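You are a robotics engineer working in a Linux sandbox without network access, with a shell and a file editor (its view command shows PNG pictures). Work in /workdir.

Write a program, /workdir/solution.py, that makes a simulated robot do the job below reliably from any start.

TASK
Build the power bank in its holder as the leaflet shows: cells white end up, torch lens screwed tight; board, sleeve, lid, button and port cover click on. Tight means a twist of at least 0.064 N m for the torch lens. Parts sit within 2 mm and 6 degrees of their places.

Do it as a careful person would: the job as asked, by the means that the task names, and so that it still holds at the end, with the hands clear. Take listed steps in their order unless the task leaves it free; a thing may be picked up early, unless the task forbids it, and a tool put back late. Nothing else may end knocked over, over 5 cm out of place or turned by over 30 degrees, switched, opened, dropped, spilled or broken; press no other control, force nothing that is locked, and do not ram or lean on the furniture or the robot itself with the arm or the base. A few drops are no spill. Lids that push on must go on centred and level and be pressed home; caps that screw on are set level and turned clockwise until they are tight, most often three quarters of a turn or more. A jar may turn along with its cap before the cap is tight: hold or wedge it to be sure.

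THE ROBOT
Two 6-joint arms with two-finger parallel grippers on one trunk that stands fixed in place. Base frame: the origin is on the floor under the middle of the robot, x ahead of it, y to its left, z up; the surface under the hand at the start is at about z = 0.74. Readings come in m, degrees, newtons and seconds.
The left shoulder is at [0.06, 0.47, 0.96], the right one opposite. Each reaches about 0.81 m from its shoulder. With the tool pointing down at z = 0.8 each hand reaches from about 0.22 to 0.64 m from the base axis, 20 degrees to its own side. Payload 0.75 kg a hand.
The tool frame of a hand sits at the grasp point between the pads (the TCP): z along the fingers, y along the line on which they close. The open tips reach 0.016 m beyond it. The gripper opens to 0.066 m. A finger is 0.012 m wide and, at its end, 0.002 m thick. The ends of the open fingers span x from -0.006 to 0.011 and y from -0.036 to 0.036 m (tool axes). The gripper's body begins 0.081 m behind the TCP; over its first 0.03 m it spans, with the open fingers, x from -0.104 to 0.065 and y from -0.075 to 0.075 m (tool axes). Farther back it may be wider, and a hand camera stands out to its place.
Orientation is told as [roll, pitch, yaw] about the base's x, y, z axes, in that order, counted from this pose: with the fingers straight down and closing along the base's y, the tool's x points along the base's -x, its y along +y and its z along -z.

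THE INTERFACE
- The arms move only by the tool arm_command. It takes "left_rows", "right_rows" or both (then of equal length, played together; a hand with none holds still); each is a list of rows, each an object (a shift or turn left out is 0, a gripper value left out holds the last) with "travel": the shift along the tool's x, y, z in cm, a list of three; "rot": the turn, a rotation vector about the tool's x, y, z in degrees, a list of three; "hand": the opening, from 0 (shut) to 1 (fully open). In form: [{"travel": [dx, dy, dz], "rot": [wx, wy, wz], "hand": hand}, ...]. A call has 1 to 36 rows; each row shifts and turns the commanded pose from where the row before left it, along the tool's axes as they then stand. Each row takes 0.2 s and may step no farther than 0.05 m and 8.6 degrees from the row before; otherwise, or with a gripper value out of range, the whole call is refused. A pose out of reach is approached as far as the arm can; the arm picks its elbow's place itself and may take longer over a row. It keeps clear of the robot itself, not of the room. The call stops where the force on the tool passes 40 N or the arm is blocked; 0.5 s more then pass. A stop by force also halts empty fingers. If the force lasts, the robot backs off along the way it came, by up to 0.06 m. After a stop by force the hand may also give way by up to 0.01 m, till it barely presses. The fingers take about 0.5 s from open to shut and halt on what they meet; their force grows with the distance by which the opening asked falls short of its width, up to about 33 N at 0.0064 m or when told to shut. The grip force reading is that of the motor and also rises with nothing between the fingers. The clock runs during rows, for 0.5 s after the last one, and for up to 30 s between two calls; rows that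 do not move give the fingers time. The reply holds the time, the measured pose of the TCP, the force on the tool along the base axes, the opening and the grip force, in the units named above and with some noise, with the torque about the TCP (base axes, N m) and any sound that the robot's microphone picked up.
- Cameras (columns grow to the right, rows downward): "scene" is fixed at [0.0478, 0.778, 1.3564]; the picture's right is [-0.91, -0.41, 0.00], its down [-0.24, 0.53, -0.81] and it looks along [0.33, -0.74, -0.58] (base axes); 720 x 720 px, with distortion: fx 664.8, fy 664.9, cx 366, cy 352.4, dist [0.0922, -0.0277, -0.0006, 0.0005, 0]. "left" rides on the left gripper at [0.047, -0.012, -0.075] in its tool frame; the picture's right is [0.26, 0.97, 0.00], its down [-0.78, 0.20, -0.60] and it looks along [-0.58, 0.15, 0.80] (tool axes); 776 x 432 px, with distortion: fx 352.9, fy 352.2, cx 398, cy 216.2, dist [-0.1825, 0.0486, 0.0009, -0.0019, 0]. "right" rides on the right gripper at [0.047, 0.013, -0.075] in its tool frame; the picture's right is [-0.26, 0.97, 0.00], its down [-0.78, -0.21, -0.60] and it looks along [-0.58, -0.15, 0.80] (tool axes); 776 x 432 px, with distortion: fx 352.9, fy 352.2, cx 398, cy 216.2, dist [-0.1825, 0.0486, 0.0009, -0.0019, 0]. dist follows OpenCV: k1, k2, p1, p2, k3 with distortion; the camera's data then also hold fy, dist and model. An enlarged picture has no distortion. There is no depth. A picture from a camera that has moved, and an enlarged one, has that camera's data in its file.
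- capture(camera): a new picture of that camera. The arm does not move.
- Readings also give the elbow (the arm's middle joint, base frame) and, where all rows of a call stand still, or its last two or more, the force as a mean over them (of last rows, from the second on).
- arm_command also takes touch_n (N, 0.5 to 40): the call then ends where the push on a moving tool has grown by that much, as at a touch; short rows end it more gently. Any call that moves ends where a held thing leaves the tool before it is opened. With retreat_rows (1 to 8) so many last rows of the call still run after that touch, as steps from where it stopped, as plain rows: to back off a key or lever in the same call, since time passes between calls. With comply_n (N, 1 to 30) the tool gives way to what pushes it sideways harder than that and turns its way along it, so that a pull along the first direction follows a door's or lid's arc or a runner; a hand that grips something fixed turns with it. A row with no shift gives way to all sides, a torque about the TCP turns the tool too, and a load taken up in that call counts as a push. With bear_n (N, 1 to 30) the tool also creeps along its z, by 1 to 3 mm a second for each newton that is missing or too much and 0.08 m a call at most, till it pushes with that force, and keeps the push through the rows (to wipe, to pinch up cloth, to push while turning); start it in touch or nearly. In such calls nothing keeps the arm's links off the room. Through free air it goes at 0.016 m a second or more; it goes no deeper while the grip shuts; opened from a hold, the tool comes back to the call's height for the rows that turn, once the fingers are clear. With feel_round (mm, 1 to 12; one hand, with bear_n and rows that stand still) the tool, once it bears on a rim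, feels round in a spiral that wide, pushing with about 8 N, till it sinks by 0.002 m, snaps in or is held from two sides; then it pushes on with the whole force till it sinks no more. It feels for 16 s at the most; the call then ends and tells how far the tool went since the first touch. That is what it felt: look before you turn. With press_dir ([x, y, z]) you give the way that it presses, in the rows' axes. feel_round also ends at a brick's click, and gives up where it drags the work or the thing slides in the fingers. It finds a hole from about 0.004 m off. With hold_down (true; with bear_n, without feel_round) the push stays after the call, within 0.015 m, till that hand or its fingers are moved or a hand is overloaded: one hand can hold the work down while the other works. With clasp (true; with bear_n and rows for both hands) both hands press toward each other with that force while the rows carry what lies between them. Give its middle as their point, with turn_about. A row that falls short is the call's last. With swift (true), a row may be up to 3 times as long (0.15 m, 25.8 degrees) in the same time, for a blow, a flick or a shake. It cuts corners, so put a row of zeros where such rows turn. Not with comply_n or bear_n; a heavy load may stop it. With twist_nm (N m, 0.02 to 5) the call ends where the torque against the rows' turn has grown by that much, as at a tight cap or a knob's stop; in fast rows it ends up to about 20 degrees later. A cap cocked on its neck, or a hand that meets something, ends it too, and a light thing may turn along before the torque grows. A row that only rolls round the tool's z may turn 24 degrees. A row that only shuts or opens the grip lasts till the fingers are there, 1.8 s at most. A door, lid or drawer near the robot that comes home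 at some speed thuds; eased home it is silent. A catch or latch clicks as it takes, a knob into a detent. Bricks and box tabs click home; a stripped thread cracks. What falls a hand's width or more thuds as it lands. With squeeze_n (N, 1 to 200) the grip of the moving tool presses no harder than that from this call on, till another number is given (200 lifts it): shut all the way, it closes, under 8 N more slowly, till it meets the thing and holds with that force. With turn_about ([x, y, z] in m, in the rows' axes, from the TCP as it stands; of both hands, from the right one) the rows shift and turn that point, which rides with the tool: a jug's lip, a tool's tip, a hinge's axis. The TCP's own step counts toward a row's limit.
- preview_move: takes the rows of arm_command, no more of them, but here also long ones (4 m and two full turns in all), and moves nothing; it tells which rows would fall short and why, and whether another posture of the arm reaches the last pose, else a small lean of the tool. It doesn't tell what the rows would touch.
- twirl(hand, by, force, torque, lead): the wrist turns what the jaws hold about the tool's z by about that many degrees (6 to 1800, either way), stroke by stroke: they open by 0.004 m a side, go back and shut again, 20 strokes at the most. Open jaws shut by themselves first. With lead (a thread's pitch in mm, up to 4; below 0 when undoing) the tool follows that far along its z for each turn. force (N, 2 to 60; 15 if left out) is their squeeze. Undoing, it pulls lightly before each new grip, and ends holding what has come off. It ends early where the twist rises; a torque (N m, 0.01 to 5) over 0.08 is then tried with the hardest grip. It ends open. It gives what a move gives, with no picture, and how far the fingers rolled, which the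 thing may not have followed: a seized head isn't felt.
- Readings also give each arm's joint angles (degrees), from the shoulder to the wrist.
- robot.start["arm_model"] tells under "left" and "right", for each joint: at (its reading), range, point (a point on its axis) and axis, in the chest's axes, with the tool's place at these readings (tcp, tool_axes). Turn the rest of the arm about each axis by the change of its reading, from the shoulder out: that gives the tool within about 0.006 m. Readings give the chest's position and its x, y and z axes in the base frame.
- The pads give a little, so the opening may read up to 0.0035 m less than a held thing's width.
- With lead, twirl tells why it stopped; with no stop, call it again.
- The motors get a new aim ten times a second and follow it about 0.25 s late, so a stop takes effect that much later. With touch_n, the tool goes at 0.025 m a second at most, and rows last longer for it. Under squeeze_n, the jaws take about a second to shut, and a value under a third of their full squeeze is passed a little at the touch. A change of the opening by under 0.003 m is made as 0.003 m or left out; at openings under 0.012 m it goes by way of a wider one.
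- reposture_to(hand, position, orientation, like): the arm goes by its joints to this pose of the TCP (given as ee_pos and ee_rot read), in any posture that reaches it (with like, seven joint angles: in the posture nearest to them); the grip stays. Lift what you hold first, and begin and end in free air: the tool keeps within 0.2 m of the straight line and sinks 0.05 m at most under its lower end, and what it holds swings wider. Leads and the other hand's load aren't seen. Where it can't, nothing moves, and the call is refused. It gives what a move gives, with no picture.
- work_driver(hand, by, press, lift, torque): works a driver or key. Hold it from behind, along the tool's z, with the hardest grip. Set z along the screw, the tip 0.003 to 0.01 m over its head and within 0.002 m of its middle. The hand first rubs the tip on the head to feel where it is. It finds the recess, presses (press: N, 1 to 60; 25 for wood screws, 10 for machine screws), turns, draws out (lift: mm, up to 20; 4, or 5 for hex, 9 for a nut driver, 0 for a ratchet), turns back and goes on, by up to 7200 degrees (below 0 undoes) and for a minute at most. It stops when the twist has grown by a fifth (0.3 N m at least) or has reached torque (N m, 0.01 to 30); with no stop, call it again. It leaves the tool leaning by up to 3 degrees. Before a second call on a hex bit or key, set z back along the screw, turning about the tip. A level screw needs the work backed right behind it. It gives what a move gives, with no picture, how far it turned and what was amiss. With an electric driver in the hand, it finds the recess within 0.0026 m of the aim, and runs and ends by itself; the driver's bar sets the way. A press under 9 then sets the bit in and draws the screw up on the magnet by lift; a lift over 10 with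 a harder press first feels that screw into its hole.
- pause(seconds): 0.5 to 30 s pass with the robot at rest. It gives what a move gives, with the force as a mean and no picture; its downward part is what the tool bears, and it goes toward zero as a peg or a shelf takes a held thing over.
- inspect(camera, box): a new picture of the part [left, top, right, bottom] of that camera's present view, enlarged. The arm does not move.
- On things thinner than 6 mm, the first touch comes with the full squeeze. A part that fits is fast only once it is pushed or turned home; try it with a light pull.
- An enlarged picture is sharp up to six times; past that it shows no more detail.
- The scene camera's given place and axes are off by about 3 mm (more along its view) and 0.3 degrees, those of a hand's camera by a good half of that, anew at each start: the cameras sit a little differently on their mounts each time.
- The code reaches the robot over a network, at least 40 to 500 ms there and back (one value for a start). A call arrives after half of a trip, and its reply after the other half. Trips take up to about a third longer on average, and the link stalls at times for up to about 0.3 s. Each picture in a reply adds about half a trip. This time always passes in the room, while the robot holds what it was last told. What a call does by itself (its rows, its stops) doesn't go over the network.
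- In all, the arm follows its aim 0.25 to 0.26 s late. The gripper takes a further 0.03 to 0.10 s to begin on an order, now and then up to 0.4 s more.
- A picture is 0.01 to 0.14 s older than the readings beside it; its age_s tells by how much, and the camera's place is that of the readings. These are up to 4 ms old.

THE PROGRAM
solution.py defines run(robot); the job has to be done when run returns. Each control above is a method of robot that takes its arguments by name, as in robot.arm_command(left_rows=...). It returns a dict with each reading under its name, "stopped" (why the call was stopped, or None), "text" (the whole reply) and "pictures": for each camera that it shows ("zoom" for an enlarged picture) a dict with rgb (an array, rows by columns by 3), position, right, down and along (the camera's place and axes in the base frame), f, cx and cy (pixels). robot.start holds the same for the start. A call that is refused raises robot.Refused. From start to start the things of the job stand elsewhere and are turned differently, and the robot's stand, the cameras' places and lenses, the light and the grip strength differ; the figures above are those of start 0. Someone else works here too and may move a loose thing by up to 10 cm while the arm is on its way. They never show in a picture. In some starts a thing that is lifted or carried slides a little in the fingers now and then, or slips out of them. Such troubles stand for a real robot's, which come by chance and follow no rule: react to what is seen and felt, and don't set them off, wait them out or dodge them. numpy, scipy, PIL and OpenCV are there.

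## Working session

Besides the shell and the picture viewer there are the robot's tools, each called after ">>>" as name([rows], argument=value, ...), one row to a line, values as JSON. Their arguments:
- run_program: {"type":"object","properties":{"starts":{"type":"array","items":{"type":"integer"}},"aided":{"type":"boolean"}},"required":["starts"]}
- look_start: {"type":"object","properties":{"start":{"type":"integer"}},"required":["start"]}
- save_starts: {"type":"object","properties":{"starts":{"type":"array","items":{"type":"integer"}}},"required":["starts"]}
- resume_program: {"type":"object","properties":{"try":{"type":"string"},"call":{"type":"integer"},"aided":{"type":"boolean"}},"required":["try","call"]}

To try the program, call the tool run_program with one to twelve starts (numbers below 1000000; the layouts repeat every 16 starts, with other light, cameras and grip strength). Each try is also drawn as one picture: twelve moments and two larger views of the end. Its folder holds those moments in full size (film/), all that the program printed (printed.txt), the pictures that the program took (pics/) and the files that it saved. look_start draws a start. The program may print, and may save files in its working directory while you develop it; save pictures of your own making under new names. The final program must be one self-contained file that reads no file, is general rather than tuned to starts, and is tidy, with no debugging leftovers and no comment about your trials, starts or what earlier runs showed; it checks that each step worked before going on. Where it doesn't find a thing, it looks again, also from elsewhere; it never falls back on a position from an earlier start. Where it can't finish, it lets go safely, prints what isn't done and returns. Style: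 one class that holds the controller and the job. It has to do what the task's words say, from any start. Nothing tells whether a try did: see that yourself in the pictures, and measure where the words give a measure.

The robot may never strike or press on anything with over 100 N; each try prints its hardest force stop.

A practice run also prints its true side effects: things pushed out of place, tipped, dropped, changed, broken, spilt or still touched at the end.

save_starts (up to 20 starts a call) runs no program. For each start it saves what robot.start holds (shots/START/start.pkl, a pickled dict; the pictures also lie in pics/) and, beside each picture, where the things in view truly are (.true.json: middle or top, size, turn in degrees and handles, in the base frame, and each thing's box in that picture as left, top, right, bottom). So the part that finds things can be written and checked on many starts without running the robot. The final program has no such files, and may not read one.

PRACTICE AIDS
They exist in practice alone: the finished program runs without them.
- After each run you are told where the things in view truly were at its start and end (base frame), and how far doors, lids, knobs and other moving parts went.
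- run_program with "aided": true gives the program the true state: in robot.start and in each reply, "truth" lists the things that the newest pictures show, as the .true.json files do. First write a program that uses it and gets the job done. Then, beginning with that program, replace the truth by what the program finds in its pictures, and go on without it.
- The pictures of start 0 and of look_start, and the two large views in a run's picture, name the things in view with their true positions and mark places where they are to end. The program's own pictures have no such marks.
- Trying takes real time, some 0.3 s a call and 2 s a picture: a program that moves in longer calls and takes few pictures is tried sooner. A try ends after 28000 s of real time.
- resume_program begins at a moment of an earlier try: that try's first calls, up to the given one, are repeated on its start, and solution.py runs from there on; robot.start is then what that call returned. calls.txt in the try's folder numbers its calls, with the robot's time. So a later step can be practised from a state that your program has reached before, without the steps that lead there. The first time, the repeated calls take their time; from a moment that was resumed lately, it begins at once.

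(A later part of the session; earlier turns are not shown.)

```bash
        before = self.spread.copy(), [arm.error.copy() for arm in self.arms], [(thing.pose, thing.in_hand) for thing in self.things]
        thing = self.add_thing(kind, where, spread)
        found = self.examine(view, thing, search)
        votes = [found.good]
        if found.good:
            self.learn(found)
            for other in sorted(views, key=lambda v: (v.arm is not view.arm, np.linalg.norm(difference(v.read, view.read))))[1:]:
                self.turn_to(other)
                found = self.match(other, thing)
                if found and found.count > 0.6 * found.whole:
                    votes.append(found.share > 0.6)
        if np.mean(votes) < 0.55:
            self.remove(thing)
            self.spread = before[0]
            for arm, error in zip(self.arms, before[1]):
                arm.error = error
            for other, poses in zip(self.things, before[2]):
                other.pose, other.in_hand = poses
            return False
        if kind == "holder":
            self.fixtures = fixtures_round(thing.pose)
        return True

    def missing(self, kind):
        return (10 if kind == "cell" else 1) - len(self.all_of(kind))

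    def vantage(self, arm, eye, target, above_axis=CLEAR_SIGHT):
        """The tool's pose at which the camera sees a target from a place, clear of the fingers."""
        sight = unit(np.subtract(target, eye))
        right = unit(np.cross((1, 0, 0), sight))
        camera = pose(np.c_[right, np.cross(sight, right), sight] @ rot_x(-above_axis), eye)
        return camera @ inverse(arm.mount)

    def view_from(self, arm, goal):
        if min(goal[2, 3], self.tool(arm)[2, 3]) > TABLE + 0.2:
            self.slide(arm, goal, 0.03, opening=FULL_OPENING)
        else:
            self.travel(arm, goal, FULL_OPENING)
        return self.look(arm)

    def survey(self, kinds, offset=0.0):
        """Looks over the whole bench with both hands' cameras."""
        views = []
        for arm in self.arms:
            self.make_room(arm)
            side = np.sign(arm.shoulder[1])
            goals = [self.vantage(arm, (0.22 + 0.3 * (x - 0.24), side * (y + offset), 1.09), (x + offset, side * (y + offset), TABLE))
                     for y, xs in SURVEY for x in xs]
            own = [self.view_from(arm, self.in_reach(arm, goal)) for goal in goals]
            arm.wood = wood_colour(own) if arm.wood is None else arm.wood
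            for view in own:
                view.wood = arm.wood
            views += own
        for kind in kinds:
            self.discover(views, kind)
        for view in views:
            self.place_view(view)
            self.chart(view)
        return views

    def chart(self, view):
        """Notes where a picture shows the bare table."""
        self.bare |= from_above(view, "wood", 0) > 0.6

    def look_round(self, place):
        """Pictures of a place from as far apart as the nearer arm can take them."""
        arm = min(self.arms, key=lambda a: np.linalg.norm(a.shoulder - place))
        self.make_room(arm)
        solids = self.solids() + self.fixtures
        stands = []
        for zenith in np.array([45, 30, 15]) * DEG:
            for azimuth in np.arange(12) * 30 * DEG:
                side = rot_z(azimuth) @ rot_y(zenith) @ UP
                T = self.vantage(arm, place + side * 0.25 / np.cos(zenith) ** 0.5, place, 15 * DEG)
                if self.stance_cost(arm, T, FULL_OPENING, solids, 0) < np.inf and self.gaps(T, FULL_OPENING, solids).min() > 5:
                    stands.append((side, T))
        chosen = stands[:1]
        while len(chosen) < min(5, len(stands)):
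            chosen.append(min(stands, key=lambda stand: max(stand[0] @ side for side, _ in chosen)))
        return [self.view_from(arm, T) for _, T in sorted(chosen, key=lambda stand: stand[0][1])]

    def stray_green(self, views, points):
        """How far the pictures agree (-1 to 1) that something green, which the map hasn't, is at each point."""
        solids = self.solids()
        green = [solid for thing in self.things if thing.kind in ("cell", "board") for solid in placed_solids(thing, 1.5 * MM)]
        votes, voters = np.zeros(len(points)), np.ones(len(points))
        for view in views:
            self.place_view(view)
            eye, pixels = view.pose[:3, 3], project(view, points)
            rows = np.flatnonzero(in_picture(view, pixels))
            rows = rows[~out_of_sight(view, points[rows], solids) & ~blocked(2 * points[rows] - eye, eye, green)]
            votes[rows] += 2 * sample(colour_match(view, "green"), pixels[rows]) - 1
            voters[rows] += 1
        return votes / voters

    def discover_fallen(self, views, near):
        """Adds to the map a cell that lies or leans near a place; tells whether there is one."""
        origin = np.r_[near[:2], TABLE]
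        score, middle, axis = best_rod(self.stray_green(views, ROOM.reshape(-1, 3) + origin).reshape(ROOM.shape[:3]))
        ends = [pose(pointing(way), origin + middle - way * KINDS["cell"].size[2] * MM / 2) for way in (axis, -axis)]
        signs = [[white - WHITE_END for view in views if (white := whiteness(view, end, self.solids())) is not None] for end in ends]
        where = ends[np.argmax([max(each, default=0) for each in signs])]
        return score > 0.15 and any(self.adopt("cell", where, spread_of(3, 5), view, views) for view in views)

    def search_round(self, kind, near):
        """Looks for a thing that the map hasn't round a pose; tells whether it was found."""
        views = self.look_round(middle_of(kind, near))
        return (self.discover(views, kind) or (kind == "cell" and self.discover_fallen(views, near[:3, 3]))
                or any(self.adopt(kind, near, spread, view, views) for spread in DROPS for view in views))

    def search(self, kind, near=None):
        """Finds a thing that the map hasn't: round a pose first, then all over the bench."""
        missing = self.missing(kind)
        if near is not None and self.search_round(kind, near):
            return
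        for offset in (0.04, -0.04):
            views = self.survey([kind], offset)
            if kind == "cell" and self.missing(kind) == missing:
                places = PLAN[::2, ::2]
                green = [self.stray_green(views, raised(places.reshape(-1, 2), TABLE + z)) for z in (0.009, 0.026)]
                best = uniform_filter(np.max(green, axis=0).reshape(places.shape[:2]), 5).argmax()
                self.search_round(kind, flat_pose(*places.reshape(-1, 2)[best], TABLE))
            if self.missing(kind) < missing:
                return
        raise LookupError(f"the {kind} is nowhere to be seen")

'''+s[b:]
s=s.replace('''        for first in range(1, len(steps), 36):
            rows = []''','''        stopped = False
        for first in range(1, len(steps), 36):
            rows = []''')
s=s.replace('''            self.call("arm_command", **{arm.name + "_rows": rows}, **options)
            if self.reply["stopped"]:
                arm.aim = self.reading(arm)
                break
''','''            if self.call("arm_command", **{arm.name + "_rows": rows}, **options)["stopped"]:
                stopped = True
                self.anchor(arm)
                break
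''')
s=s.replace('''                raise RuntimeError(f"the {arm.held.kind} left the fingers")
        return bool(self.reply["stopped"])''','''                raise RuntimeError(f"the {self.detach(arm).kind} left the fingers")
        return stopped''')
s=s.replace('''    def route(self, arm, goal):''','''    def way(self, arm, start, goal, pull=0.0):
        """Poses on the straight line to a goal, turning as the joints do; pull bows the line toward the robot."""
        a, b = (joints_for(arm.shoulder, T) for T in (start, goal))
        count = int(max(np.abs(b - a).sum() / (9 * DEG), np.linalg.norm(difference(start, goal)[:3]) / 0.03)) + 1
        return [self.in_reach(arm, pose(forward(arm.shoulder, a + share * (b - a))[0][:3, :3],
                                        (1 - share) * start[:3, 3] + share * goal[:3, 3] - (pull * np.sin(np.pi * share), 0, 0)))
                for share in np.linspace(0, 1, count + 1)]

    def route(self, arm, goal):''')
a=s.index('                a, b = (joints_for(arm.shoulder, T) for T in ends)'); b=s.index('                swept =')
s=s[:a]+'                across = self.way(arm, *ends, pull)\n'+s[b:]
a=s.rindex('    def vantage(')
s=s[:a]+'''    def rise(self, arm, height, step=0.012):
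        self.slide(arm, self.in_reach(arm, shifted(self.tool(arm), height * UP)), step)

'''
open(p,'w').write(s)
E
cat > src/g_job.py <<'E'
    # ------------------------------------------------------------ planning

    def gaps(self, T, opening, solids):
        """How far the fingers and the gripper's body stay from the solids and the table, as shares of what they need."""
        fingers, body = apply(T, finger_points(opening)), apply(T, BODY_POINTS)
        return np.array([min(clearance(fingers, solids), fingers[:, 2].min() - TABLE + 0.005) / 0.0015,
                         min(clearance(body, solids), body[:, 2].min() - TABLE) / 0.006])

    def stance_cost(self, arm, T, opening, solids, rise):
        """What it costs to stand at T and rise from there; infinite where the arm can't or would touch something."""
        q = joints_for(arm.shoulder, T)
        if wrist_of(T)[0] < 0.2 or abs(q[3]) > 75 * DEG or not 12 * DEG < q[4] < 118 * DEG or abs(q[5]) > 167 * DEG:
            return np.inf
        spare = min(self.spare(arm, T), self.spare(arm, shifted(T, rise * UP)))
        if spare < SPARE or (gaps := self.gaps(T, opening, solids)).min() < 1:
            return np.inf
        return reach_cost(spare) + np.sum(3 / gaps ** 2) + 0.1 * q[5] ** 2 + (T[2, 1] / 0.2) ** 2

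    def obstacles(self, near, *leave_out):
        return self.solids(leave_out, near[:3, 3], 0.22) + self.fixtures

    def stances(self, arm, part, task=None, ignore=()):
        """For each grip, the cost and pose of the best stance where a task lets go of the part, or else where it stands."""
        where, rise = part.pose, 0.02
        if task:
            where, rise = shifted(self.canted(task), max(task.leave, 0) * UP), task.top + 0.008 - max(task.leave, 0)
        solids = self.obstacles(where, part, *ignore)
        found = []
        for grip, holds in zip(grips_of(part.kind), holds_of(part.kind)):
            tools = where @ holds
            tools = tools[(spare_reach(arm.shoulder, wrist_of(tools)) > 0) & upright_enough(tools[:, 2])]
            if task and task.base and not grip.precise:
                tools = []
            costs = [self.stance_cost(arm, T, grip.opening, solids, rise) for T in tools]
            found.append((min(costs), tools[np.argmin(costs)]) if costs else (np.inf, None))
        return found

    def best_carry(self, arm, part, task, starts, ends):
        """The cheapest grip with which one arm takes the part from the one set of stances to the other."""
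        grips = grips_of(part.kind)
        costs = [grip.cost + start[0] + end[0] + 1.5 * sum(c.arm is arm and c.grip is grip for c in self.failures)
                 for grip, start, end in zip(grips, starts, ends)]
        best = int(np.argmin(costs))
        return Record(cost=costs[best], arm=arm, part=part, task=task, grip=grips[best], pick=starts[best][1], place=ends[best][1])

    def free_spots(self, part):
        """The poses in which a part could be put on the bare table, in the middle of the bench."""
        length, width, height = KINDS[part.kind].size
        if KINDS[part.kind].turns != ROUND:
            return self.free_places(part, length, width, np.arange(0, 360 / KINDS[part.kind].turns, 15))
        spots = self.free_places(part, length + 10, width + 10, [0])
        if part.kind == "cell" and fallen(part):
            spots += [spot @ LYING for spot in self.free_places(part, height + 10, width + 25, np.arange(0, 360, 30))]
        return spots

    def free_places(self, part, length, width, yaws):
        front = self.all_of("holder")[0].pose[0, 3] - 0.21
        rim = raised(oblong(length + 16, width + 16, -0.8, step=8)[0], 0) * MM
        area = np.vstack([rim * share for share in (1, 0.65, 0.3)])
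        spots = np.array([flat_pose(x, y, TABLE, yaw * DEG)
                          for x in front + np.arange(0.03, 0.3, 0.02) for y in np.arange(-0.34, 0.41, 0.02) for yaw in yaws])
        cells = np.round((np.einsum("sij,pj->spi", spots[:, :2, :3], area) + spots[:, None, :2, 3] - PLAN[0, 0]) / PLAN_STEP).astype(int)
        return [spot for spot in spots[self.bare[cells[..., 0], cells[..., 1]].all(1)]
                if clearance(apply(spot, area) + 0.005 * UP, self.solids([part], spot[:3, 3], 0.09) + self.fixtures) > 0.002]

    def relay(self, part, starts, ends=None, limit=np.inf, ignore=(), keep_clear=None):
        """The first half of the cheapest way by a stop on the table, with the cost of the whole; None if it passes the limit."""
        best, spots, grips, holds = None, np.array(self.free_spots(part)), grips_of(part.kind), holds_of(part.kind)
        if not len(spots):
            return None
        ends = ends or [[(0.0, None)] * len(grips)] * 2
        wrists = np.einsum("sij,gtj->sgti", spots[:, :3, :3], wrist_of(holds)) + spots[:, None, None, :3, 3]
        usable = upright_enough(np.einsum("sj,gtjk->sgtk", spots[:, 2, :3], holds[..., :3, :3])) & (wrists[..., 0] > 0.2)
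        reach = [reach_cost(np.where(usable, spare_reach(arm.shoulder, wrists), 0).max(-1) - 0.005) + [grip.cost for grip in grips]
                 for arm in self.arms]
        first, second = (np.array([(r + [cost for cost, _ in each]).min(1) for r, each in zip(reach, stances)]) for stances in (starts, ends))
        hopes = first.min(0) + second.min(0) + RELAY_COST
        if keep_clear is not None:
            hopes[np.linalg.norm(spots[:, None, :2, 3] - keep_clear[:, :2], axis=-1).min(1) < KINDS[part.kind].size[0] * MM / 2 + 0.03] = np.inf
        for tried in range(40):
            index = hopes.argmin()
            if hopes[index] + 1 >= limit or (best and tried >= 10):
                break
            giver, taker = first[:, index].argmin(), second[:, index].argmin()
            task = Record(base=None, offset=spots[index], **vars(RECIPES["table"]))
            there = {k: self.stances(self.arms[k], part, task, ignore) for k in {giver, taker}}
            carry = self.best_carry(self.arms[giver], part, task, starts[giver], there[giver])
            carry.then = self.best_carry(self.arms[taker], part, task, there[taker], ends[taker])
            carry.cost += RELAY_COST + carry.then.cost
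            if carry.cost < limit:
                best, limit = carry, carry.cost
            alike = (spots[:, :3, :3] * spots[index, :3, :3]).sum((1, 2)) > 2.8
            hopes[alike & (np.linalg.norm(spots[:, :2, 3] - spots[index, :2, 3], axis=1) < 0.03)] = np.inf
        return best

    def cheapest(self, part, task, ignore=()):
        """The best first carry toward a part's place, direct or by a stop on the table."""
        starts = [self.stances(arm, part, None, ignore) for arm in self.arms]
        ends = [self.stances(arm, part, task, ignore) for arm in self.arms]
        direct = min((self.best_carry(arm, part, task, *pair) for arm, *pair in zip(self.arms, starts, ends)), key=lambda c: c.cost)
        direct.then = direct
        if direct.cost < RELAY_COST + 1:
            return direct
        carry = self.relay(part, starts, ends, direct.cost, ignore) or direct
        if carry.cost == np.inf and part.kind == "cell" and fallen(part):
            upright = Record(kind="cell", pose=np.eye(4))
            ends = [[(0.0 if grip.precise else np.inf, None) for grip in grips_of(upright.kind)]] * 2
            carry = self.relay(part, starts, ends, np.inf, ignore) or direct
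        return carry

    def plan(self, part, task):
        """The next carry that helps a part to its place: of the part itself, or of one that stands in its way; None if there is none."""
        carries = [self.cheapest(part, Record(**vars(task) | {"cant": cant * DEG})) for cant in task.cants]
        carry = carries[np.argmin([each.cost + 0.6 * cant for each, cant in zip(carries, task.cants)])]
        if carry.cost < np.inf:
            return carry
        loose = [thing for thing in self.things if thing.kind not in ("holder", "rack") and not thing.built and thing is not part]
        wish = self.cheapest(part, task, loose)
        if wish.cost < np.inf:
            needs = [(T, each.grip.opening) for T, each in ((wish.pick, wish), (wish.then.place, wish.then)) if T is not None]
            keep_clear = np.vstack([apply(T, np.vstack([finger_points(opening), BODY_POINTS])) for T, opening in needs])
            gaps = [min(self.gaps(T, opening, placed_solids(thing)).min() for T, opening in needs) for thing in loose]
            for thing in [loose[k] for k in np.argsort(gaps) if gaps[k] < 1]:
                if carry := self.relay(thing, [self.stances(arm, thing) for arm in self.arms], keep_clear=keep_clear):
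                    return carry
        return None

    # ------------------------------------------------------------ picking

    def attach(self, arm, part, grip):
        part.in_hand = inverse(self.tool(arm)) @ part.pose
        part.in_hand[1, 3] -= apply(part.in_hand, grip.middle)[1]
        arm.held, arm.grip = part, grip
        self.forget(part.slot, spread_of((1.5, 1, 1.5), (1.5, 3, 2)))

    def detach(self, arm):
        part = arm.held
        part.in_hand = arm.held = None
        self.forget(part.slot, DROPS[0])
        return part

    def approach(self, arm, goal, opening=None):
        """Goes to a pose by way of a look from above it; goal gives that pose as the map has it."""
        self.make_room(arm)
        room = TABLE + 0.085 - apply(goal(), self.outline_points(arm, FULL_OPENING))[:, 2].min()
        self.travel(arm, self.in_reach(arm, shifted(goal(), max(room, 0) * UP)), opening)
        self.look(arm)
        if room > 0.01:
            self.slide(arm, goal())
            self.look(arm)

    def confirm(self, arm, thing):
        """Makes sure that the last picture showed a thing, looking again from a little higher if it didn't."""
        if not (thing.seen and thing.seen.good):
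            self.rise(arm, 0.02)
            self.look(arm)
        if not (thing.seen and thing.seen.good):
            raise RuntimeError(f"the {thing.kind} isn't where it should be")

    def rehearse(self, carry):
        """Looks at a part's place with the empty hand, as the part will hide it."""
        solids = self.obstacles(carry.place)
        for back in np.arange(0.01, 0.1, 0.005):
            T = shifted(carry.place, back * (UP - carry.place[:3, 2]) / 2)
            if self.gaps(T, FULL_OPENING, solids)[0] > 7:
                break
        hold = inverse(self.goal(carry.task)) @ T
        self.approach(carry.arm, lambda: self.goal(carry.task) @ hold, FULL_OPENING)

    def grasp(self, arm, part, grip, goal, **options):
        """Shuts the fingers on a part at a pose of the tool."""
        slack = (1.7, grip.leeway, 1.3, 1.8)
        if not self.steer(arm, goal, slack, tries=12) and np.abs(self.miss(arm, goal, TIP_MIDDLE) / slack_scale(slack)).max() > 3:
            raise RuntimeError(f"the fingers don't get round the {part.kind}")
        self.set_fingers(arm, 0, **options)
        if abs(self.reply[arm.name + "_width"] + 0.0012 - grip.width) > 0.003:
            self.set_fingers(arm, grip.opening, squeeze_n=200)
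            raise RuntimeError(f"the fingers missed the {part.kind}")
        self.attach(arm, part, grip)

    def pick(self, carry):
        arm, part = carry.arm, carry.part
        hold = inverse(part.pose) @ carry.pick

        def above(height):
            return shifted(likest(part.kind, part.pose, hold, carry.pick), height * UP)

        self.approach(arm, lambda: above(0.035), carry.grip.opening)
        self.confirm(arm, part)
        self.slide(arm, above(0.006))
        self.look(arm)
        self.grasp(arm, part, carry.grip, above(0))
        self.rise(arm, 0.035)
        self.look(arm)
        self.confirm(arm, part)

    # ------------------------------------------------------------ placing

    def goal(self, task):
        """The pose at which a task's part is to end: level over its base, or as given on the table."""
        if not task.base:
            return task.offset
        entry = task.base.pose @ shifted(task.offset, task.top * UP)
        return flat_pose(*(entry[:3, 3] - task.top * UP), yaw_of(entry))

    def canted(self, task):
        """A task's goal, tilted about the edge that is next to the robot."""
        return nudged(self.goal(task), np.array([0, 0, 0.022 * np.sin(task.cant), 0, -task.cant, 0]))

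    def within(self, part, task, slack):
        """Whether a part stands at its goal within the slack."""
        miss = difference(part.pose, likest(part.kind, self.goal(task), np.eye(4), part.pose))
        return np.abs(miss / slack_scale(slack)).max() < 1

    def above(self, carry, height):
        """The tool's pose that holds the part so high over its goal."""
        return likest(carry.part.kind, shifted(self.canted(carry.task), height * UP), inverse(carry.part.in_hand), carry.place)

    def height(self, carry):
        """How far the part stands above its goal."""
        return carry.part.pose[2, 3] - self.canted(carry.task)[2, 3]

    def hover(self, carry, height):
        """Takes a look with the held part at a height above its goal."""
        self.slide(carry.arm, self.above(carry, height), 0.006)
        self.look(carry.arm)

    def land(self, carry, height, attempt=0, depth=0.004):
        """Sets the held part down on what it meets at a height above its goal, farther round with each attempt; gives its miss."""
        arm, point = carry.arm, carry.part.in_hand[:3, 3]
        goal = shifted(self.above(carry, height), rot_z(2.4 * attempt)[:, 0] * 0.3 * MM * np.sqrt(max(attempt - 2, 0)))
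        self.tap(arm, goal, point, depth)
        return self.miss(arm, goal, point) * LEVEL

    def lower(self, carry, to):
        """Lowers the held part step by step to a height above its goal; tells whether nothing stood in its way."""
        arm, point, stalls = carry.arm, carry.part.in_hand[:3, 3], 0
        while (height := self.height(carry)) > to + 0.002 and stalls < 2:
            goal = self.above(carry, max(height - 0.006, to - 0.002))
            self.slide(arm, goal, 0.003)
            stalls = stalls + 1 if self.height(carry) > height - 0.002 else 0
            if not stalls:
                self.correct(arm, self.miss(arm, goal, point), point)
        return stalls < 2

    def enter(self, carry, rim, depth):
        """Works the held part past a rim and on down to a depth, both as heights above its goal."""
        for attempt in range(36):
            if attempt % 6 == 0:
                self.hover(carry, rim + 0.006)
            miss = self.land(carry, rim, attempt)
            if self.height(carry) > rim - SUNK:
                self.correct(carry.arm, miss, carry.part.in_hand[:3, 3])
            elif self.lower(carry, depth):
                return
            else:
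                self.hover(carry, rim + 0.006)
        raise RuntimeError(f"the {carry.part.kind} doesn't go in")

    def centre(self, carry, height):
        """Sets the held part down again and again till it stands right over its goal."""
        for attempt in range(30):
            if attempt % 6 == 0:
                self.hover(carry, height + 0.006)
            miss = self.land(carry, height)
            if np.abs(miss / slack_scale(carry.task.slack)).max() < 1 + attempt / 20:
                return
            self.correct(carry.arm, miss, carry.part.in_hand[:3, 3])
        raise RuntimeError(f"the {carry.part.kind} can't be centred")

    def engage(self, carry, beside, inside):
        """Sets the held part down again and again till it is in a close fit, and pushes it home if it snaps."""
        arm, task, pushed = carry.arm, carry.task, True
        for attempt in range(30):
            if pushed or attempt % 5 == 0:
                self.hover(carry, beside + 0.006)
            point, gate = carry.part.in_hand[:3, 3], (beside + inside) / 2 + min(attempt, 14) * 0.1 * MM
            miss = self.land(carry, beside, max(attempt - 4, 0), 0.006)
            off = np.abs(miss / slack_scale(task.slack)).max()
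            pushed = off < 1.2 and self.height(carry) > gate
            if pushed:
                self.push(arm, 9, point)
            if off < 3.5 and self.height(carry) < gate:
                pushed = True
                self.push(arm, task.force, point)
                if not task.force or self.height(carry) < inside + (0.5 + 0.1 * attempt) * MM:
                    return
            if self.snapped:
                return
            self.correct(arm, miss, point)
        raise RuntimeError(f"the {carry.part.kind} doesn't go on")

    def push(self, arm, force, point):
        """Presses straight down on a point, harder step by step, till something snaps in or the point slides aside."""
        q, start = self.joints(arm), apply(self.tool(arm), point)
        strain = jacobian(arm.shoulder, q, apply(self.reading(arm), point))[:3].T @ -UP / STIFFNESS
        for level in np.arange(force % 6 + 6, force + 1, 6):
            drive = np.clip(2 * level * strain / looseness(arm.shoulder, q)[1], -1, 1) * (1 - SHOULDER / 2)
            if (self.snapped or self.send(arm, [self.aim_for(arm, q + level * strain, drive)] * 3)
                    or np.linalg.norm((apply(self.tool(arm), point) - start)[:2]) > 0.003):
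                break
        self.send(arm, [self.aim_for(arm, self.joints(arm))] * 2)
        for thing in self.things:
            if thing.built:
                self.loosen(thing, spread_of(0.3, 0.3))

    def place(self, carry):
        """Brings the held part to its goal and lets go of it."""
        arm, part, task = carry.arm, carry.part, carry.task
        self.approach(arm, lambda: self.above(carry, task.top + 0.015))
        self.confirm(arm, part)
        for rim, depth in zip(task.rims, [rim + 0.005 for rim in task.rims[1:]] + [task.leave if task.seat is None else task.seat[0] + 0.005]):
            self.enter(carry, rim, depth)
        if task.seat is not None and task.seat[0] > task.seat[1]:
            self.engage(carry, *task.seat)
        elif task.seat is not None:
            self.centre(carry, task.seat[0])
        elif not task.rims:
            self.hover(carry, task.leave + 0.004)
            self.steer(arm, self.above(carry, task.leave), task.slack, part.in_hand[:3, 3], 20)
        self.release(arm, task, 0.03)
        self.look(arm)
        if part.kind != "cell" or not task.base:
            self.confirm(arm, part)

    def release(self, arm, task, rise):
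        """Lets go and rises; the map then has the part at its goal, about as surely as what it stands on."""
        self.set_fingers(arm, arm.grip.opening - 0.002, squeeze_n=200)
        part = self.detach(arm)
        part.pose = self.goal(task)
        self.forget(part.slot, 0)
        if task.base:
            L = lever(task.base.pose[:3, 3], part.pose[:3, 3])
            self.spread[part.slot, :] = L @ self.spread[task.base.slot, :]
            self.spread[:, part.slot] = self.spread[:, task.base.slot] @ L.T
        self.loosen(part, spread_of((1.5, 1.5, 2), (1.5, 1.5, 1.5)))
        self.rise(arm, rise)

    # ------------------------------------------------------------ finishing off

    def touch(self, part, spot):
        """Sets shut fingertips down on a spot of a part; gives the arm, and the point of its tool that touches."""
        solids = self.obstacles(part.pose, part)

        def point(R):
            return TIP_MIDDLE - (TIP_HALF_WIDTH * np.clip(R[2, 0] / 0.1, -1, 1), 0, 0)

        def above(R, height):
            return pose(R, apply(part.pose, spot) + height * UP - R @ point(R))

        options = [(self.stance_cost(arm, above(R, 0.002), 0, solids, 0.02) + (lean / 16) ** 2, arm, R) for arm in self.arms
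                   for lean in LEANS for R in [rot_z(yaw * DEG) @ DOWN @ rot_y(lean * DEG) for yaw in range(0, 360, 15)]]
        cost, arm, R = min(options, key=lambda option: option[0])
        if cost == np.inf:
            raise RuntimeError(f"no hand can touch the {part.kind}")
        self.approach(arm, lambda: above(R, 0.025), 0.03)
        self.slide(arm, above(R, 0.01), 0.006, opening=0)
        self.steer(arm, above(R, 0.005), (1, 1.5, 2, 3), point(R))
        self.tap(arm, above(R, 0), point(R), depth=0.004)
        return arm, point(R)

    def look_again(self, arm, part):
        """Lifts the fingertips off a part and sees where that now stands."""
        self.rise(arm, 0.03)
        self.set_fingers(arm, 0.05)
        self.loosen(part, spread_of((1.5, 1.5, 3), (3, 3, 1.5)))
        self.look(arm)
        self.confirm(arm, part)

    def press(self, part, task):
        """Presses a part home with the shut fingers."""
        arm, point = self.touch(part, task.spot)
        self.push(arm, task.force, point)
        self.look_again(arm, part)

    def drag(self, part, spot, by):
        """Draws a part along under the shut fingers."""
        arm, _ = self.touch(part, spot)
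        self.slide(arm, shifted(self.tool(arm), by - 0.005 * UP), 0.002)
        self.look_again(arm, part)

    def coax(self, part, task):
        """Draws a plate off the rim on which it has caught, by the spot that is farthest from its place."""
        goal = likest(part.kind, self.goal(task), np.eye(4), part.pose)
        spots = grid_points((0, -32, 32), (0, -9, 9), KINDS[part.kind].size[2])
        misses = apply(goal, spots) - apply(part.pose, spots)
        worst = np.argmax(np.linalg.norm(misses, axis=1) - 0.03 * np.linalg.norm(spots, axis=1))
        downhill = part.pose[:3, 2] * (1, 1, 0)
        self.drag(part, spots[worst], misses[worst] * (1.5, 1.5, 0) + 0.006 * downhill / max(np.linalg.norm(downhill), 0.05))

    def best_stroke(self, part):
        """The arm, the grip and the pose to begin at, for the longest stroke that turns a round part."""
        solids = self.obstacles(part.pose, part)
        strokes = []
        for arm in self.arms:
            for grip, holds in zip(grips_of(part.kind), holds_of(part.kind)):
                tools = flat_pose(*part.pose[:3, 3]) @ holds[::-1]
                costs = np.array([self.stance_cost(arm, T, grip.opening, solids, 0.008) for T in tools])
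                for first, T in enumerate(tools):
                    worst = np.maximum.accumulate(np.roll(costs, -first)[:9])
                    strokes.append((min(worst[1:] + grip.cost - np.arange(8) * 1.5), arm, grip, T))
        return min(strokes, key=lambda stroke: stroke[0])[1:]

    def stroke(self, arm, task):
        """Turns the held part clockwise as far as the arm can; gives the angle, and whether the twist ended it."""
        part, start, axis = arm.held, self.tool(arm), self.goal(task)[:3, 3]
        solids = self.obstacles(part.pose, part)
        centred = likest(part.kind, flat_pose(*axis[:2], part.pose[2, 3]), inverse(part.in_hand), start)
        path = []
        for angle in np.arange(1, 25) * -5 * DEG:
            T = pose(None, axis) @ flat_pose(0, 0, 0, angle) @ pose(None, -axis) @ centred
            if path and self.stance_cost(arm, shifted(T, 0.003 * UP), arm.grip.opening, solids, 0.005) == np.inf:
                break
            path.append(shifted(T, -0.002 * UP))
        stopped = self.follow(arm, path, twist_nm=TWIST)
        return -difference(self.tool(arm), start)[5], stopped

    def screw(self, part, task):
        """Turns a part on its neck, stroke by stroke, till the twist stops two strokes in a row; tells whether it did."""
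        arm, grip, start = self.best_stroke(part)
        hold = inverse(flat_pose(*part.pose[:3, 3])) @ start

        def above(height):
            goal = self.goal(task)[:3, 3]
            return flat_pose(*goal[:2], goal[2] + np.clip(part.pose[2, 3] - goal[2], 0, task.seat[1]) + height) @ hold

        self.approach(arm, lambda: above(0.02), grip.opening)
        turned, stops = 0.0, 0
        for _ in range(40):
            self.grasp(arm, part, grip, above(0), squeeze_n=SCREW_SQUEEZE * max(1, turned / (900 * DEG)))
            angle, stopped = self.stroke(arm, task)
            self.release(arm, task, 0.02)
            turned, stops = turned + angle, stops + 1 if stopped else 0
            if stops >= 2 and angle < 30 * DEG:
                return True
            self.follow(arm, self.way(arm, self.tool(arm), above(0.02)), grip.opening)
            self.look(arm)
            if turned > 1600 * DEG or not self.within(part, task, ON_SEAT):
                break
        return False

    def secure(self, part, task):
        """Finishes off a part if it stands at its place; tells whether it is now as it should be."""
        if part.kind == "lens":
            return self.within(part, task, ON_SEAT) and self.screw(part, task)
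        if task.force:
            for _ in range(2):
                if not self.snapped and task.spot is not None and self.within(part, task, ON_SEAT):
                    self.press(part, task)
            return self.snapped and self.within(part, task, NEAR)
        for _ in range(6):
            if part.kind == "blue" and self.within(part, task, NEAR) and not self.within(part, task, HOME):
                self.coax(part, task)
        return self.within(part, task, CELL_HOME if part.kind == "cell" else HOME)

    # ------------------------------------------------------------ the job

    def free_hands(self):
        """Puts what a hand still holds on the table, and lifts both hands clear."""
        for arm in self.arms:
            try:
                if part := arm.held:
                    self.rise(arm, max(TABLE + 0.115 - part.pose[2, 3], 0.01), 0.006)
                    starts = [[(0.0 if other is arm and grip is arm.grip else np.inf, None) for grip in grips_of(part.kind)] for other in self.arms]
                    if carry := self.relay(part, starts):
                        self.place(carry)
            except RuntimeError as trouble:
                print(f"While putting it aside: {trouble}.")
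            if arm.held:
                self.slide(arm, shifted(self.tool(arm), self.settled(arm.held)[:3, 3] - arm.held.pose[:3, 3]), 0.006, opening=0)
                self.set_fingers(arm, arm.grip.opening, squeeze_n=200)
                self.detach(arm)
            if self.tool(arm)[2, 3] < TABLE + 0.15:
                self.rise(arm, 0.035)

    def settled(self, part):
        """Where a part would come to rest if it sank straight down."""
        points, solids, drop = apply(part.pose, hull_points(part.kind)), self.solids([part]), 0.0
        while points[:, 2].min() - drop > TABLE + MM and clearance(points - drop * UP, solids) > -0.5 * MM:
            drop += MM
        return shifted(part.pose, -drop * UP)

    def loose_parts(self, kind, task):
        """The parts of a kind that are still to be fitted, the nearest first and those that have fallen beside the holder last."""
        while all(thing.built for thing in self.all_of(kind)):
            self.search(kind)
        goal = self.goal(task)[:3, 3]

        def order(thing):
            distance = np.linalg.norm((middle_of(kind, thing.pose) - goal)[:2])
            return fallen(thing) and distance > 0.07, distance

        return sorted((thing for thing in self.all_of(kind) if not thing.built), key=order)

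    def install(self, kind, base, at):
        """Takes one step after another, by where the map has the part, till that is in its place."""
        task = Record(base=self.all_of(base)[0], offset=pose(None, np.array(at) * MM), **vars(RECIPES[kind]))
        self.snapped, self.failures, rehearsed, troubles = False, [], kind == "cell", 0
        for _ in range(20):
            parts = self.loose_parts(kind, task)
            part, carry = parts[0], None
            try:
                self.watched = [part, task.base]
                if self.secure(part, task):
                    part.built = True
                    return
                carry = next(filter(None, (self.plan(each, task) for each in parts)), None)
                if not carry:
                    raise RuntimeError(f"no hand can bring the {kind} to its place")
                part = carry.part
                self.watched = [part, task.base]
                if carry.task.base and not rehearsed:
                    self.rehearse(carry)
                    rehearsed = True
                else:
                    self.pick(carry)
                    self.snapped = False
                    self.place(carry)
            except RuntimeError as trouble:
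                print(f"Trying again: {trouble}.")
                self.failures += [carry] if carry else []
                self.free_hands()
                if (troubles := troubles + 1) > 5:
                    break
                self.remove(part)
                self.search(part.kind, self.settled(part))
        raise LookupError(f"the {kind} couldn't be fitted")

    def build(self):
        steps = list(STEPS)
        try:
            for arm in self.arms:
                self.anchor(arm)
            self.survey(SIGNS)
            if self.missing("holder"):
                self.search("holder")
            holder = self.all_of("holder")[0]
            holder.pose = holder.pose @ flat_pose(0, 0, 0, np.pi * (holder.pose[1, 0] > 0))
            while steps:
                self.install(*steps[0])
                self.cover_up(steps.pop(0)[0])
            print("The power bank is built.")
        except LookupError as trouble:
            print(f"Giving up: {trouble}. Not fitted: {', '.join(step[0] for step in steps)}.")
            self.free_hands()
        for arm in self.arms:
            self.park(arm)

    def cover_up(self, kind):
        """Drops from the map what the part that has just been fitted hides."""
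        if kind == "sleeve":
            self.things = [thing for thing in self.things if not thing.built or thing.kind == "sleeve"]
        elif kind == "lid":
            sleeve = self.all_of("sleeve")[0]
            sleeve.shape = [piece for piece in sleeve.shape if piece.kind == "solid"]


def run(robot):
    Builder(robot).build()
E
python3 - <<'E'
def sub(path, old, new, count=1):
    s=open(path).read(); assert old in s, (path, old); open(path,'w').write(s.replace(old,new,count))
sub('/workdir/src/f_main.py','def looseness(','''def upright_enough(heights):
    """Whether a tool points down and closes about level, by the upward parts of its x, y and z axes."""
    return (heights[..., 2] < -0.4) & (np.abs(heights[..., 1]) < 0.45)


def looseness(''')
sub('/workdir/src/g_job.py','''        carry = self.relay(part, starts, ends, direct.cost, ignore) or direct
        if carry.cost == np.inf and part.kind == "cell" and fallen(part):
            upright = Record(kind="cell", pose=np.eye(4))
            ends = [[(0.0 if grip.precise else np.inf, None) for grip in grips_of(upright.kind)]] * 2
            carry = self.relay(part, starts, ends, np.inf, ignore) or direct
        return carry
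''','''        carry = self.relay(part, starts, ends, direct.cost, ignore) or direct
        if carry.cost == np.inf and part.kind == "cell" and fallen(part):
            anywhere = [[(0.0 if grip.precise else np.inf, None) for grip in grips_of(part.kind)]] * 2
            return self.relay(part, starts, anywhere, np.inf, ignore) or direct
        return carry
''')
E
cat > dev/harness.py <<'E'

import pickle,time,os,json,traceback
np.set_printoptions(suppress=True,precision=2,linewidth=200)
U6=np.r_[[1000]*3,[1/DEG]*3]
LOG=[None]
def say(*a):
    if LOG[0] is None: LOG[0]=open('log.txt','w')
    LOG[0].write(' '.join(map(str,a))+'\n'); LOG[0].flush()
_print=print
def print(*a):
    say('PRINT',*a); _print(*a)
    if 'Giving' in a[0] and ('index' in a[0] or "'" not in a[0][:0] and not any(w in a[0] for w in('nowhere','fitted. Not'))): say(traceback.format_exc())
def fmt(v): return '['+' '.join('%.1f'%x for x in v)+']'
def fp(T):
    if tilt_of(T)>0.4: return fmt(T[:3,3]*1000)+' axis '+str(T[:3,2])
    return fmt(np.r_[T[:3,3]*1000,rotation_vector(T[:3,:3]@rot_z(-yaw_of(T)))[:2]/DEG,yaw_of(T)/DEG])
CAP=[1e9]
class Proxy:
    def __init__(s,robot,n=0): s.r=robot; s.start=robot.start; s.n=n; s.Refused=robot.Refused; s.tape=open('tape.pkl','wb'); s.keep('start',{},robot.start)
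    def keep(s,name,kw,r):
        r=dict(r); r['pictures']={k:{a:b for a,b in p.items() if a!='rgb'} for k,p in r.get('pictures',{}).items()}
        pickle.dump((s.n,name,kw,r),s.tape); s.tape.flush()
    def __getattr__(s,name):
        def call(**kw):
            try: r=getattr(s.r,name)(**kw)
            except s.Refused as e: say('   ! refused',name,e); raise
            s.n+=1; s.keep(name,kw,r)
            if r.get('t',0)>CAP[0]: raise TimeoutError('cap')
            extra=[l[:110] for l in r.get('text','').split('\n') if l and not l.startswith(('left_','right_','chest','t:','left joints','right joints','stops so far'))]
            if extra and name not in('capture','inspect'): say('   !',s.n,extra)
            return r
        return call
def cpu(): return time.process_time()
class Traced(Builder):
    def t(s): return '%d %.0fs'%(s.robot.n,s.reply['t'])
    def look(s,arm,*a,**k):
        v=super().look(arm,*a,**k)
        if s.things: say(s.t(),'look',arm.name[0],' '.join('%s%s:%d/%.2f/%.0f'%(t.kind,'' if t.seen.good else '?',t.seen.count,t.seen.share,t.seen.surprise) for t in s.things if t.seen and (t is arm.held or any(t is w for w in s.watched) or t.seen.count>25 and (not t.seen.good or t.seen.surprise>15))),'hand'+fmt(difference(inverse(arm.held.in_hand),arm.held.in_hand0)*U6) if arm.held else '')
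        s.snap(arm,v); return v
    def snap(s,arm,v):
        with open('views.pkl','ab') as f: pickle.dump((s.robot.n,arm.name,v.pose,s.reply[arm.name+'_width'],nudged(arm.mount,arm.error[MOUNT]),[(t.kind,t.pose,t.seen and t.seen.good,t is arm.held) for t in s.things]),f)
    def attach(s,arm,part,*a):
        super().attach(arm,part,*a); part.in_hand0=inverse(part.in_hand); say(s.t(),'attach',part.kind,'width %.1f'%(s.reply[arm.name+'_width']*1000),s.reply[arm.name+'_gripper_force'])
    def steer(s,arm,goal,slack,point=TIP_MIDDLE,*a,**k):
        s.watch=(goal,point); s.misses=[]
        try: r=super().steer(arm,goal,slack,point,*a,**k)
        finally: s.watch=None
        say(s.t(),'steer',len(s.misses),' '.join(s.misses[-2:])); return r
    def correct(s,arm,miss,point):
        if s.watch: s.misses.append(fmt(miss*U6))
        super().correct(arm,miss,point)
    watch=None; carry=None; pushing=None
    def send(s,arm,*a,**k):
        r=super().send(arm,*a,**k); s.trace(arm); return r
    def trace(s,arm):
        if s.pushing is not None: say('    p',s.robot.n,fmt((apply(s.tool(arm),s.pushing[0])-s.pushing[1])*1000),'F',fmt(s.reply[arm.name+'_ft_force']))
        elif s.watch is None and s.carry is not None and arm.held is s.carry.part:
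            D=inverse(s.canted(s.carry.task))@arm.held.pose
            if D[2,3]<s.carry.task.top+0.002 and np.hypot(*D[:2,3])<0.01: say('    f',s.robot.n,fp(D),'F',fmt(s.reply[arm.name+'_ft_force']))
    def push(s,arm,force,point):
        s.pushing=(point,apply(s.tool(arm),point)); say('   push',force)
        try: super().push(arm,force,point)
        finally: s.pushing=None
    def plan(s,part,task):
        c0=cpu(); c=s.carry=super().plan(part,task)
        if not c: say(s.t(),'PLAN',part.kind,fp(part.pose),'NONE cpu %.1f'%(cpu()-c0)); s.checkpoint('none%d'%s.robot.n); return c
        say(s.t(),'PLAN',c.part.kind,fp(c.part.pose),c.arm.name,'direct%s'%('/%.0f'%(c.task.cant/DEG) if c.task.cant else '') if c.task.base else 'relay '+fp(c.task.offset),'cost %.1f lean %.0f at'%(c.cost,c.grip.lean/DEG),fmt(c.grip.middle*1000),'cpu %.1f'%(cpu()-c0)); return c
    def place(s,carry):
        s.carry=carry; part=carry.part; super().place(carry); say(s.t(),'REL',part.kind,fp(inverse(s.goal(carry.task))@part.pose),s.snapped*'snapped')
    def secure(s,part,task):
        n=s.robot.n; r=super().secure(part,task)
        if s.robot.n>n or r and task.force: say(s.t(),'SEC',part.kind,r,fp(inverse(s.goal(task))@part.pose))
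        return r
    def drag(s,part,spot,by):
        say(s.t(),'DRAG',part.kind,fp(part.pose),fmt(spot*1000),fmt(by*1000)); super().drag(part,spot,by); say(s.t(),'  now',fp(part.pose))
    def stroke(s,arm,task):
        r=super().stroke(arm,task); say(s.t(),'stroke %.0f'%(r[0]/DEG),r[1],s.reply[arm.name+'_torque']); return r
    def survey(s,*a,**k):
        r=super().survey(*a,**k); say(s.t(),'SURVEY',' '.join('%s%s'%(t.kind,(t.pose[:2,3]*1000).round().astype(int)) for t in s.things),'MISSING',[k for k in SIGNS if s.missing(k)]); return r
    def search_round(s,kind,near):
        s.checkpoint('round%d'%s.robot.n); say(s.t(),'ROUND',kind,fp(near)); c0=cpu(); r=super().search_round(kind,near); say(s.t(),'FOUND' if r else 'NOT FOUND',fp(s.things[-1].pose) if r else '','cpu %.0f'%(cpu()-c0)); return r
    def install(s,kind,*a):
        s.checkpoint(kind); super().install(kind,*a)
    def checkpoint(s,name):
        d={k:v for k,v in s.__dict__.items() if k not in('robot','reply')}
        pickle.dump((s.robot.n,d,{k:v for k,v in s.reply.items() if k!='pictures'}),open('ck_%s.pkl'%name,'wb'))
    def report(s):
        for a in s.arms: say(a.name,'err',fmt(a.error[JOINTS]/DEG),fmt(a.error[BASE]*U6),fmt(a.error[DRIFT]*U6),fmt(a.error[MOUNT]*U6))
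def run(robot):
    s=Traced(Proxy(robot))
    try: s.build()
    except Exception: say(traceback.format_exc()); _print('FAILED at',s.t())
    s.checkpoint('end'); s.report(); say(s.t(),'END cpu %.0f'%cpu())
E
python3 - <<'E'
s=open('/workdir/dev/p1.py').read()
s=s.replace("part=b.loose_part(kind)","part=b.loose_parts(kind,task)[0]").replace("""            try: c=b.plan(part,task)
            except RuntimeError: txt+=' NONE'; c=Record(task=task,part=part)""","""            c=b.plan(part,task)
            if not c: txt+=' NONE'; c=Record(task=task,part=part)""").replace("if c.task is task: break","if c.task.base: break").replace("+('*' if","+('c%.0f'%(c.task.cant/DEG) if c.task.cant else '')+('*' if")
open('/workdir/dev/p1.py','w').write(s)
s=open('/workdir/dev/dry.py').read()
s=s.replace("s.view_from(s.arms[0],(0.3,0.3,1.09),(0.4,0.3,0.74))","s.view_from(s.arms[0],s.vantage(s.arms[0],(0.3,0.3,1.09),(0.4,0.3,0.74)))")
s=s.replace("""_pick=Builder.pick
def pick(s,c): G[0]=c.grip.width; _pick(s,c)
Builder.pick=pick""","""_grasp=Builder.grasp
def grasp(s,arm,part,grip,*a,**k): G[0]=grip.width; _grasp(s,arm,part,grip,*a,**k)
Builder.grasp=grasp""").replace("s.slide(arm,T); return r","s.slide(arm,T); s.snapped|=f>20 and not (arm.held and arm.held.kind in('lid','cover')); return r")
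open('/workdir/dev/dry.py','w').write(s)
E
./mk.sh dev/harness.py && (time python3 dev/dry.py 0) 2>&1 | tail -30 | cut -c1-200
```

```text
513 752s SEC cover True [0.0 0.0 0.0 0.0 0.0 0.0]
513 752s PLAN button [250.0 400.0 740.0 0.0 0.0 28.6] left direct cost 0.9 lean 0 at [0.0 0.0 6.7] cpu 0.3
515 755s look l lid:50/1.00/0 button:50/1.00/0 
515 755s PLAN button [250.0 400.0 740.0 0.0 0.0 28.6] left direct cost 0.9 lean 0 at [0.0 0.0 6.7] cpu 0.3
517 762s look l lid:50/1.00/0 button:50/1.00/0 
519 764s look l lid:50/1.00/0 button:50/1.00/0 
521 765s look l lid:50/1.00/0 button:50/1.00/0 
522 767s steer 1 [0.0 -0.0 0.0 -0.0 -0.0 -0.0]
523 768s attach button width 11.6 0.1
525 769s look l lid:50/1.00/0 button:50/1.00/0 hand[0.0 0.0 0.0 0.0 0.0 0.0]
527 777s look l lid:50/1.00/0 button:50/1.00/0 hand[0.0 0.0 0.0 0.0 0.0 0.0]
529 778s look l lid:50/1.00/0 button:50/1.00/0 hand[0.0 0.0 0.0 0.0 0.0 0.0]
    f 530 [-0.9 -1.0 -2.0 -0.5 0.4 60.0] F [-0.4 0.1 -0.2]
   push 26
    p 531 [-3.3 2.8 -10.3] F [-0.4 0.1 -0.2]
    p 532 [-3.3 2.8 -10.3] F [-0.4 0.1 -0.2]
    p 533 [0.0 0.0 0.0] F [-0.4 0.1 -0.2]
    f 534 [-0.9 -1.0 -2.0 -0.5 0.4 60.0] F [-0.4 0.1 -0.2]
536 785s look l lid:50/1.00/0 button:50/1.00/0 
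536 785s REL button [0.0 0.0 0.0 0.0 0.0 0.0] snapped
536 785s SEC button True [0.0 0.0 0.0 0.0 0.0 0.0]
PRINT The power bank is built.
left err [0.0 0.0 0.0 0.0 0.0 0.0] [0.0 0.0 0.0 0.0 0.0 0.0] [0.0 0.0 0.0 0.0 0.0 0.0] [0.0 0.0 0.0 0.0 0.0 0.0]
right err [0.0 0.0 0.0 0.0 0.0 0.0] [0.0 0.0 0.0 0.0 0.0 0.0] [0.0 0.0 0.0 0.0 0.0 0.0] [0.0 0.0 0.0 0.0 0.0 0.0]
537 792s END cpu 24


real	0m22.921s
user	0m23.761s
sys	0m0.294s
```

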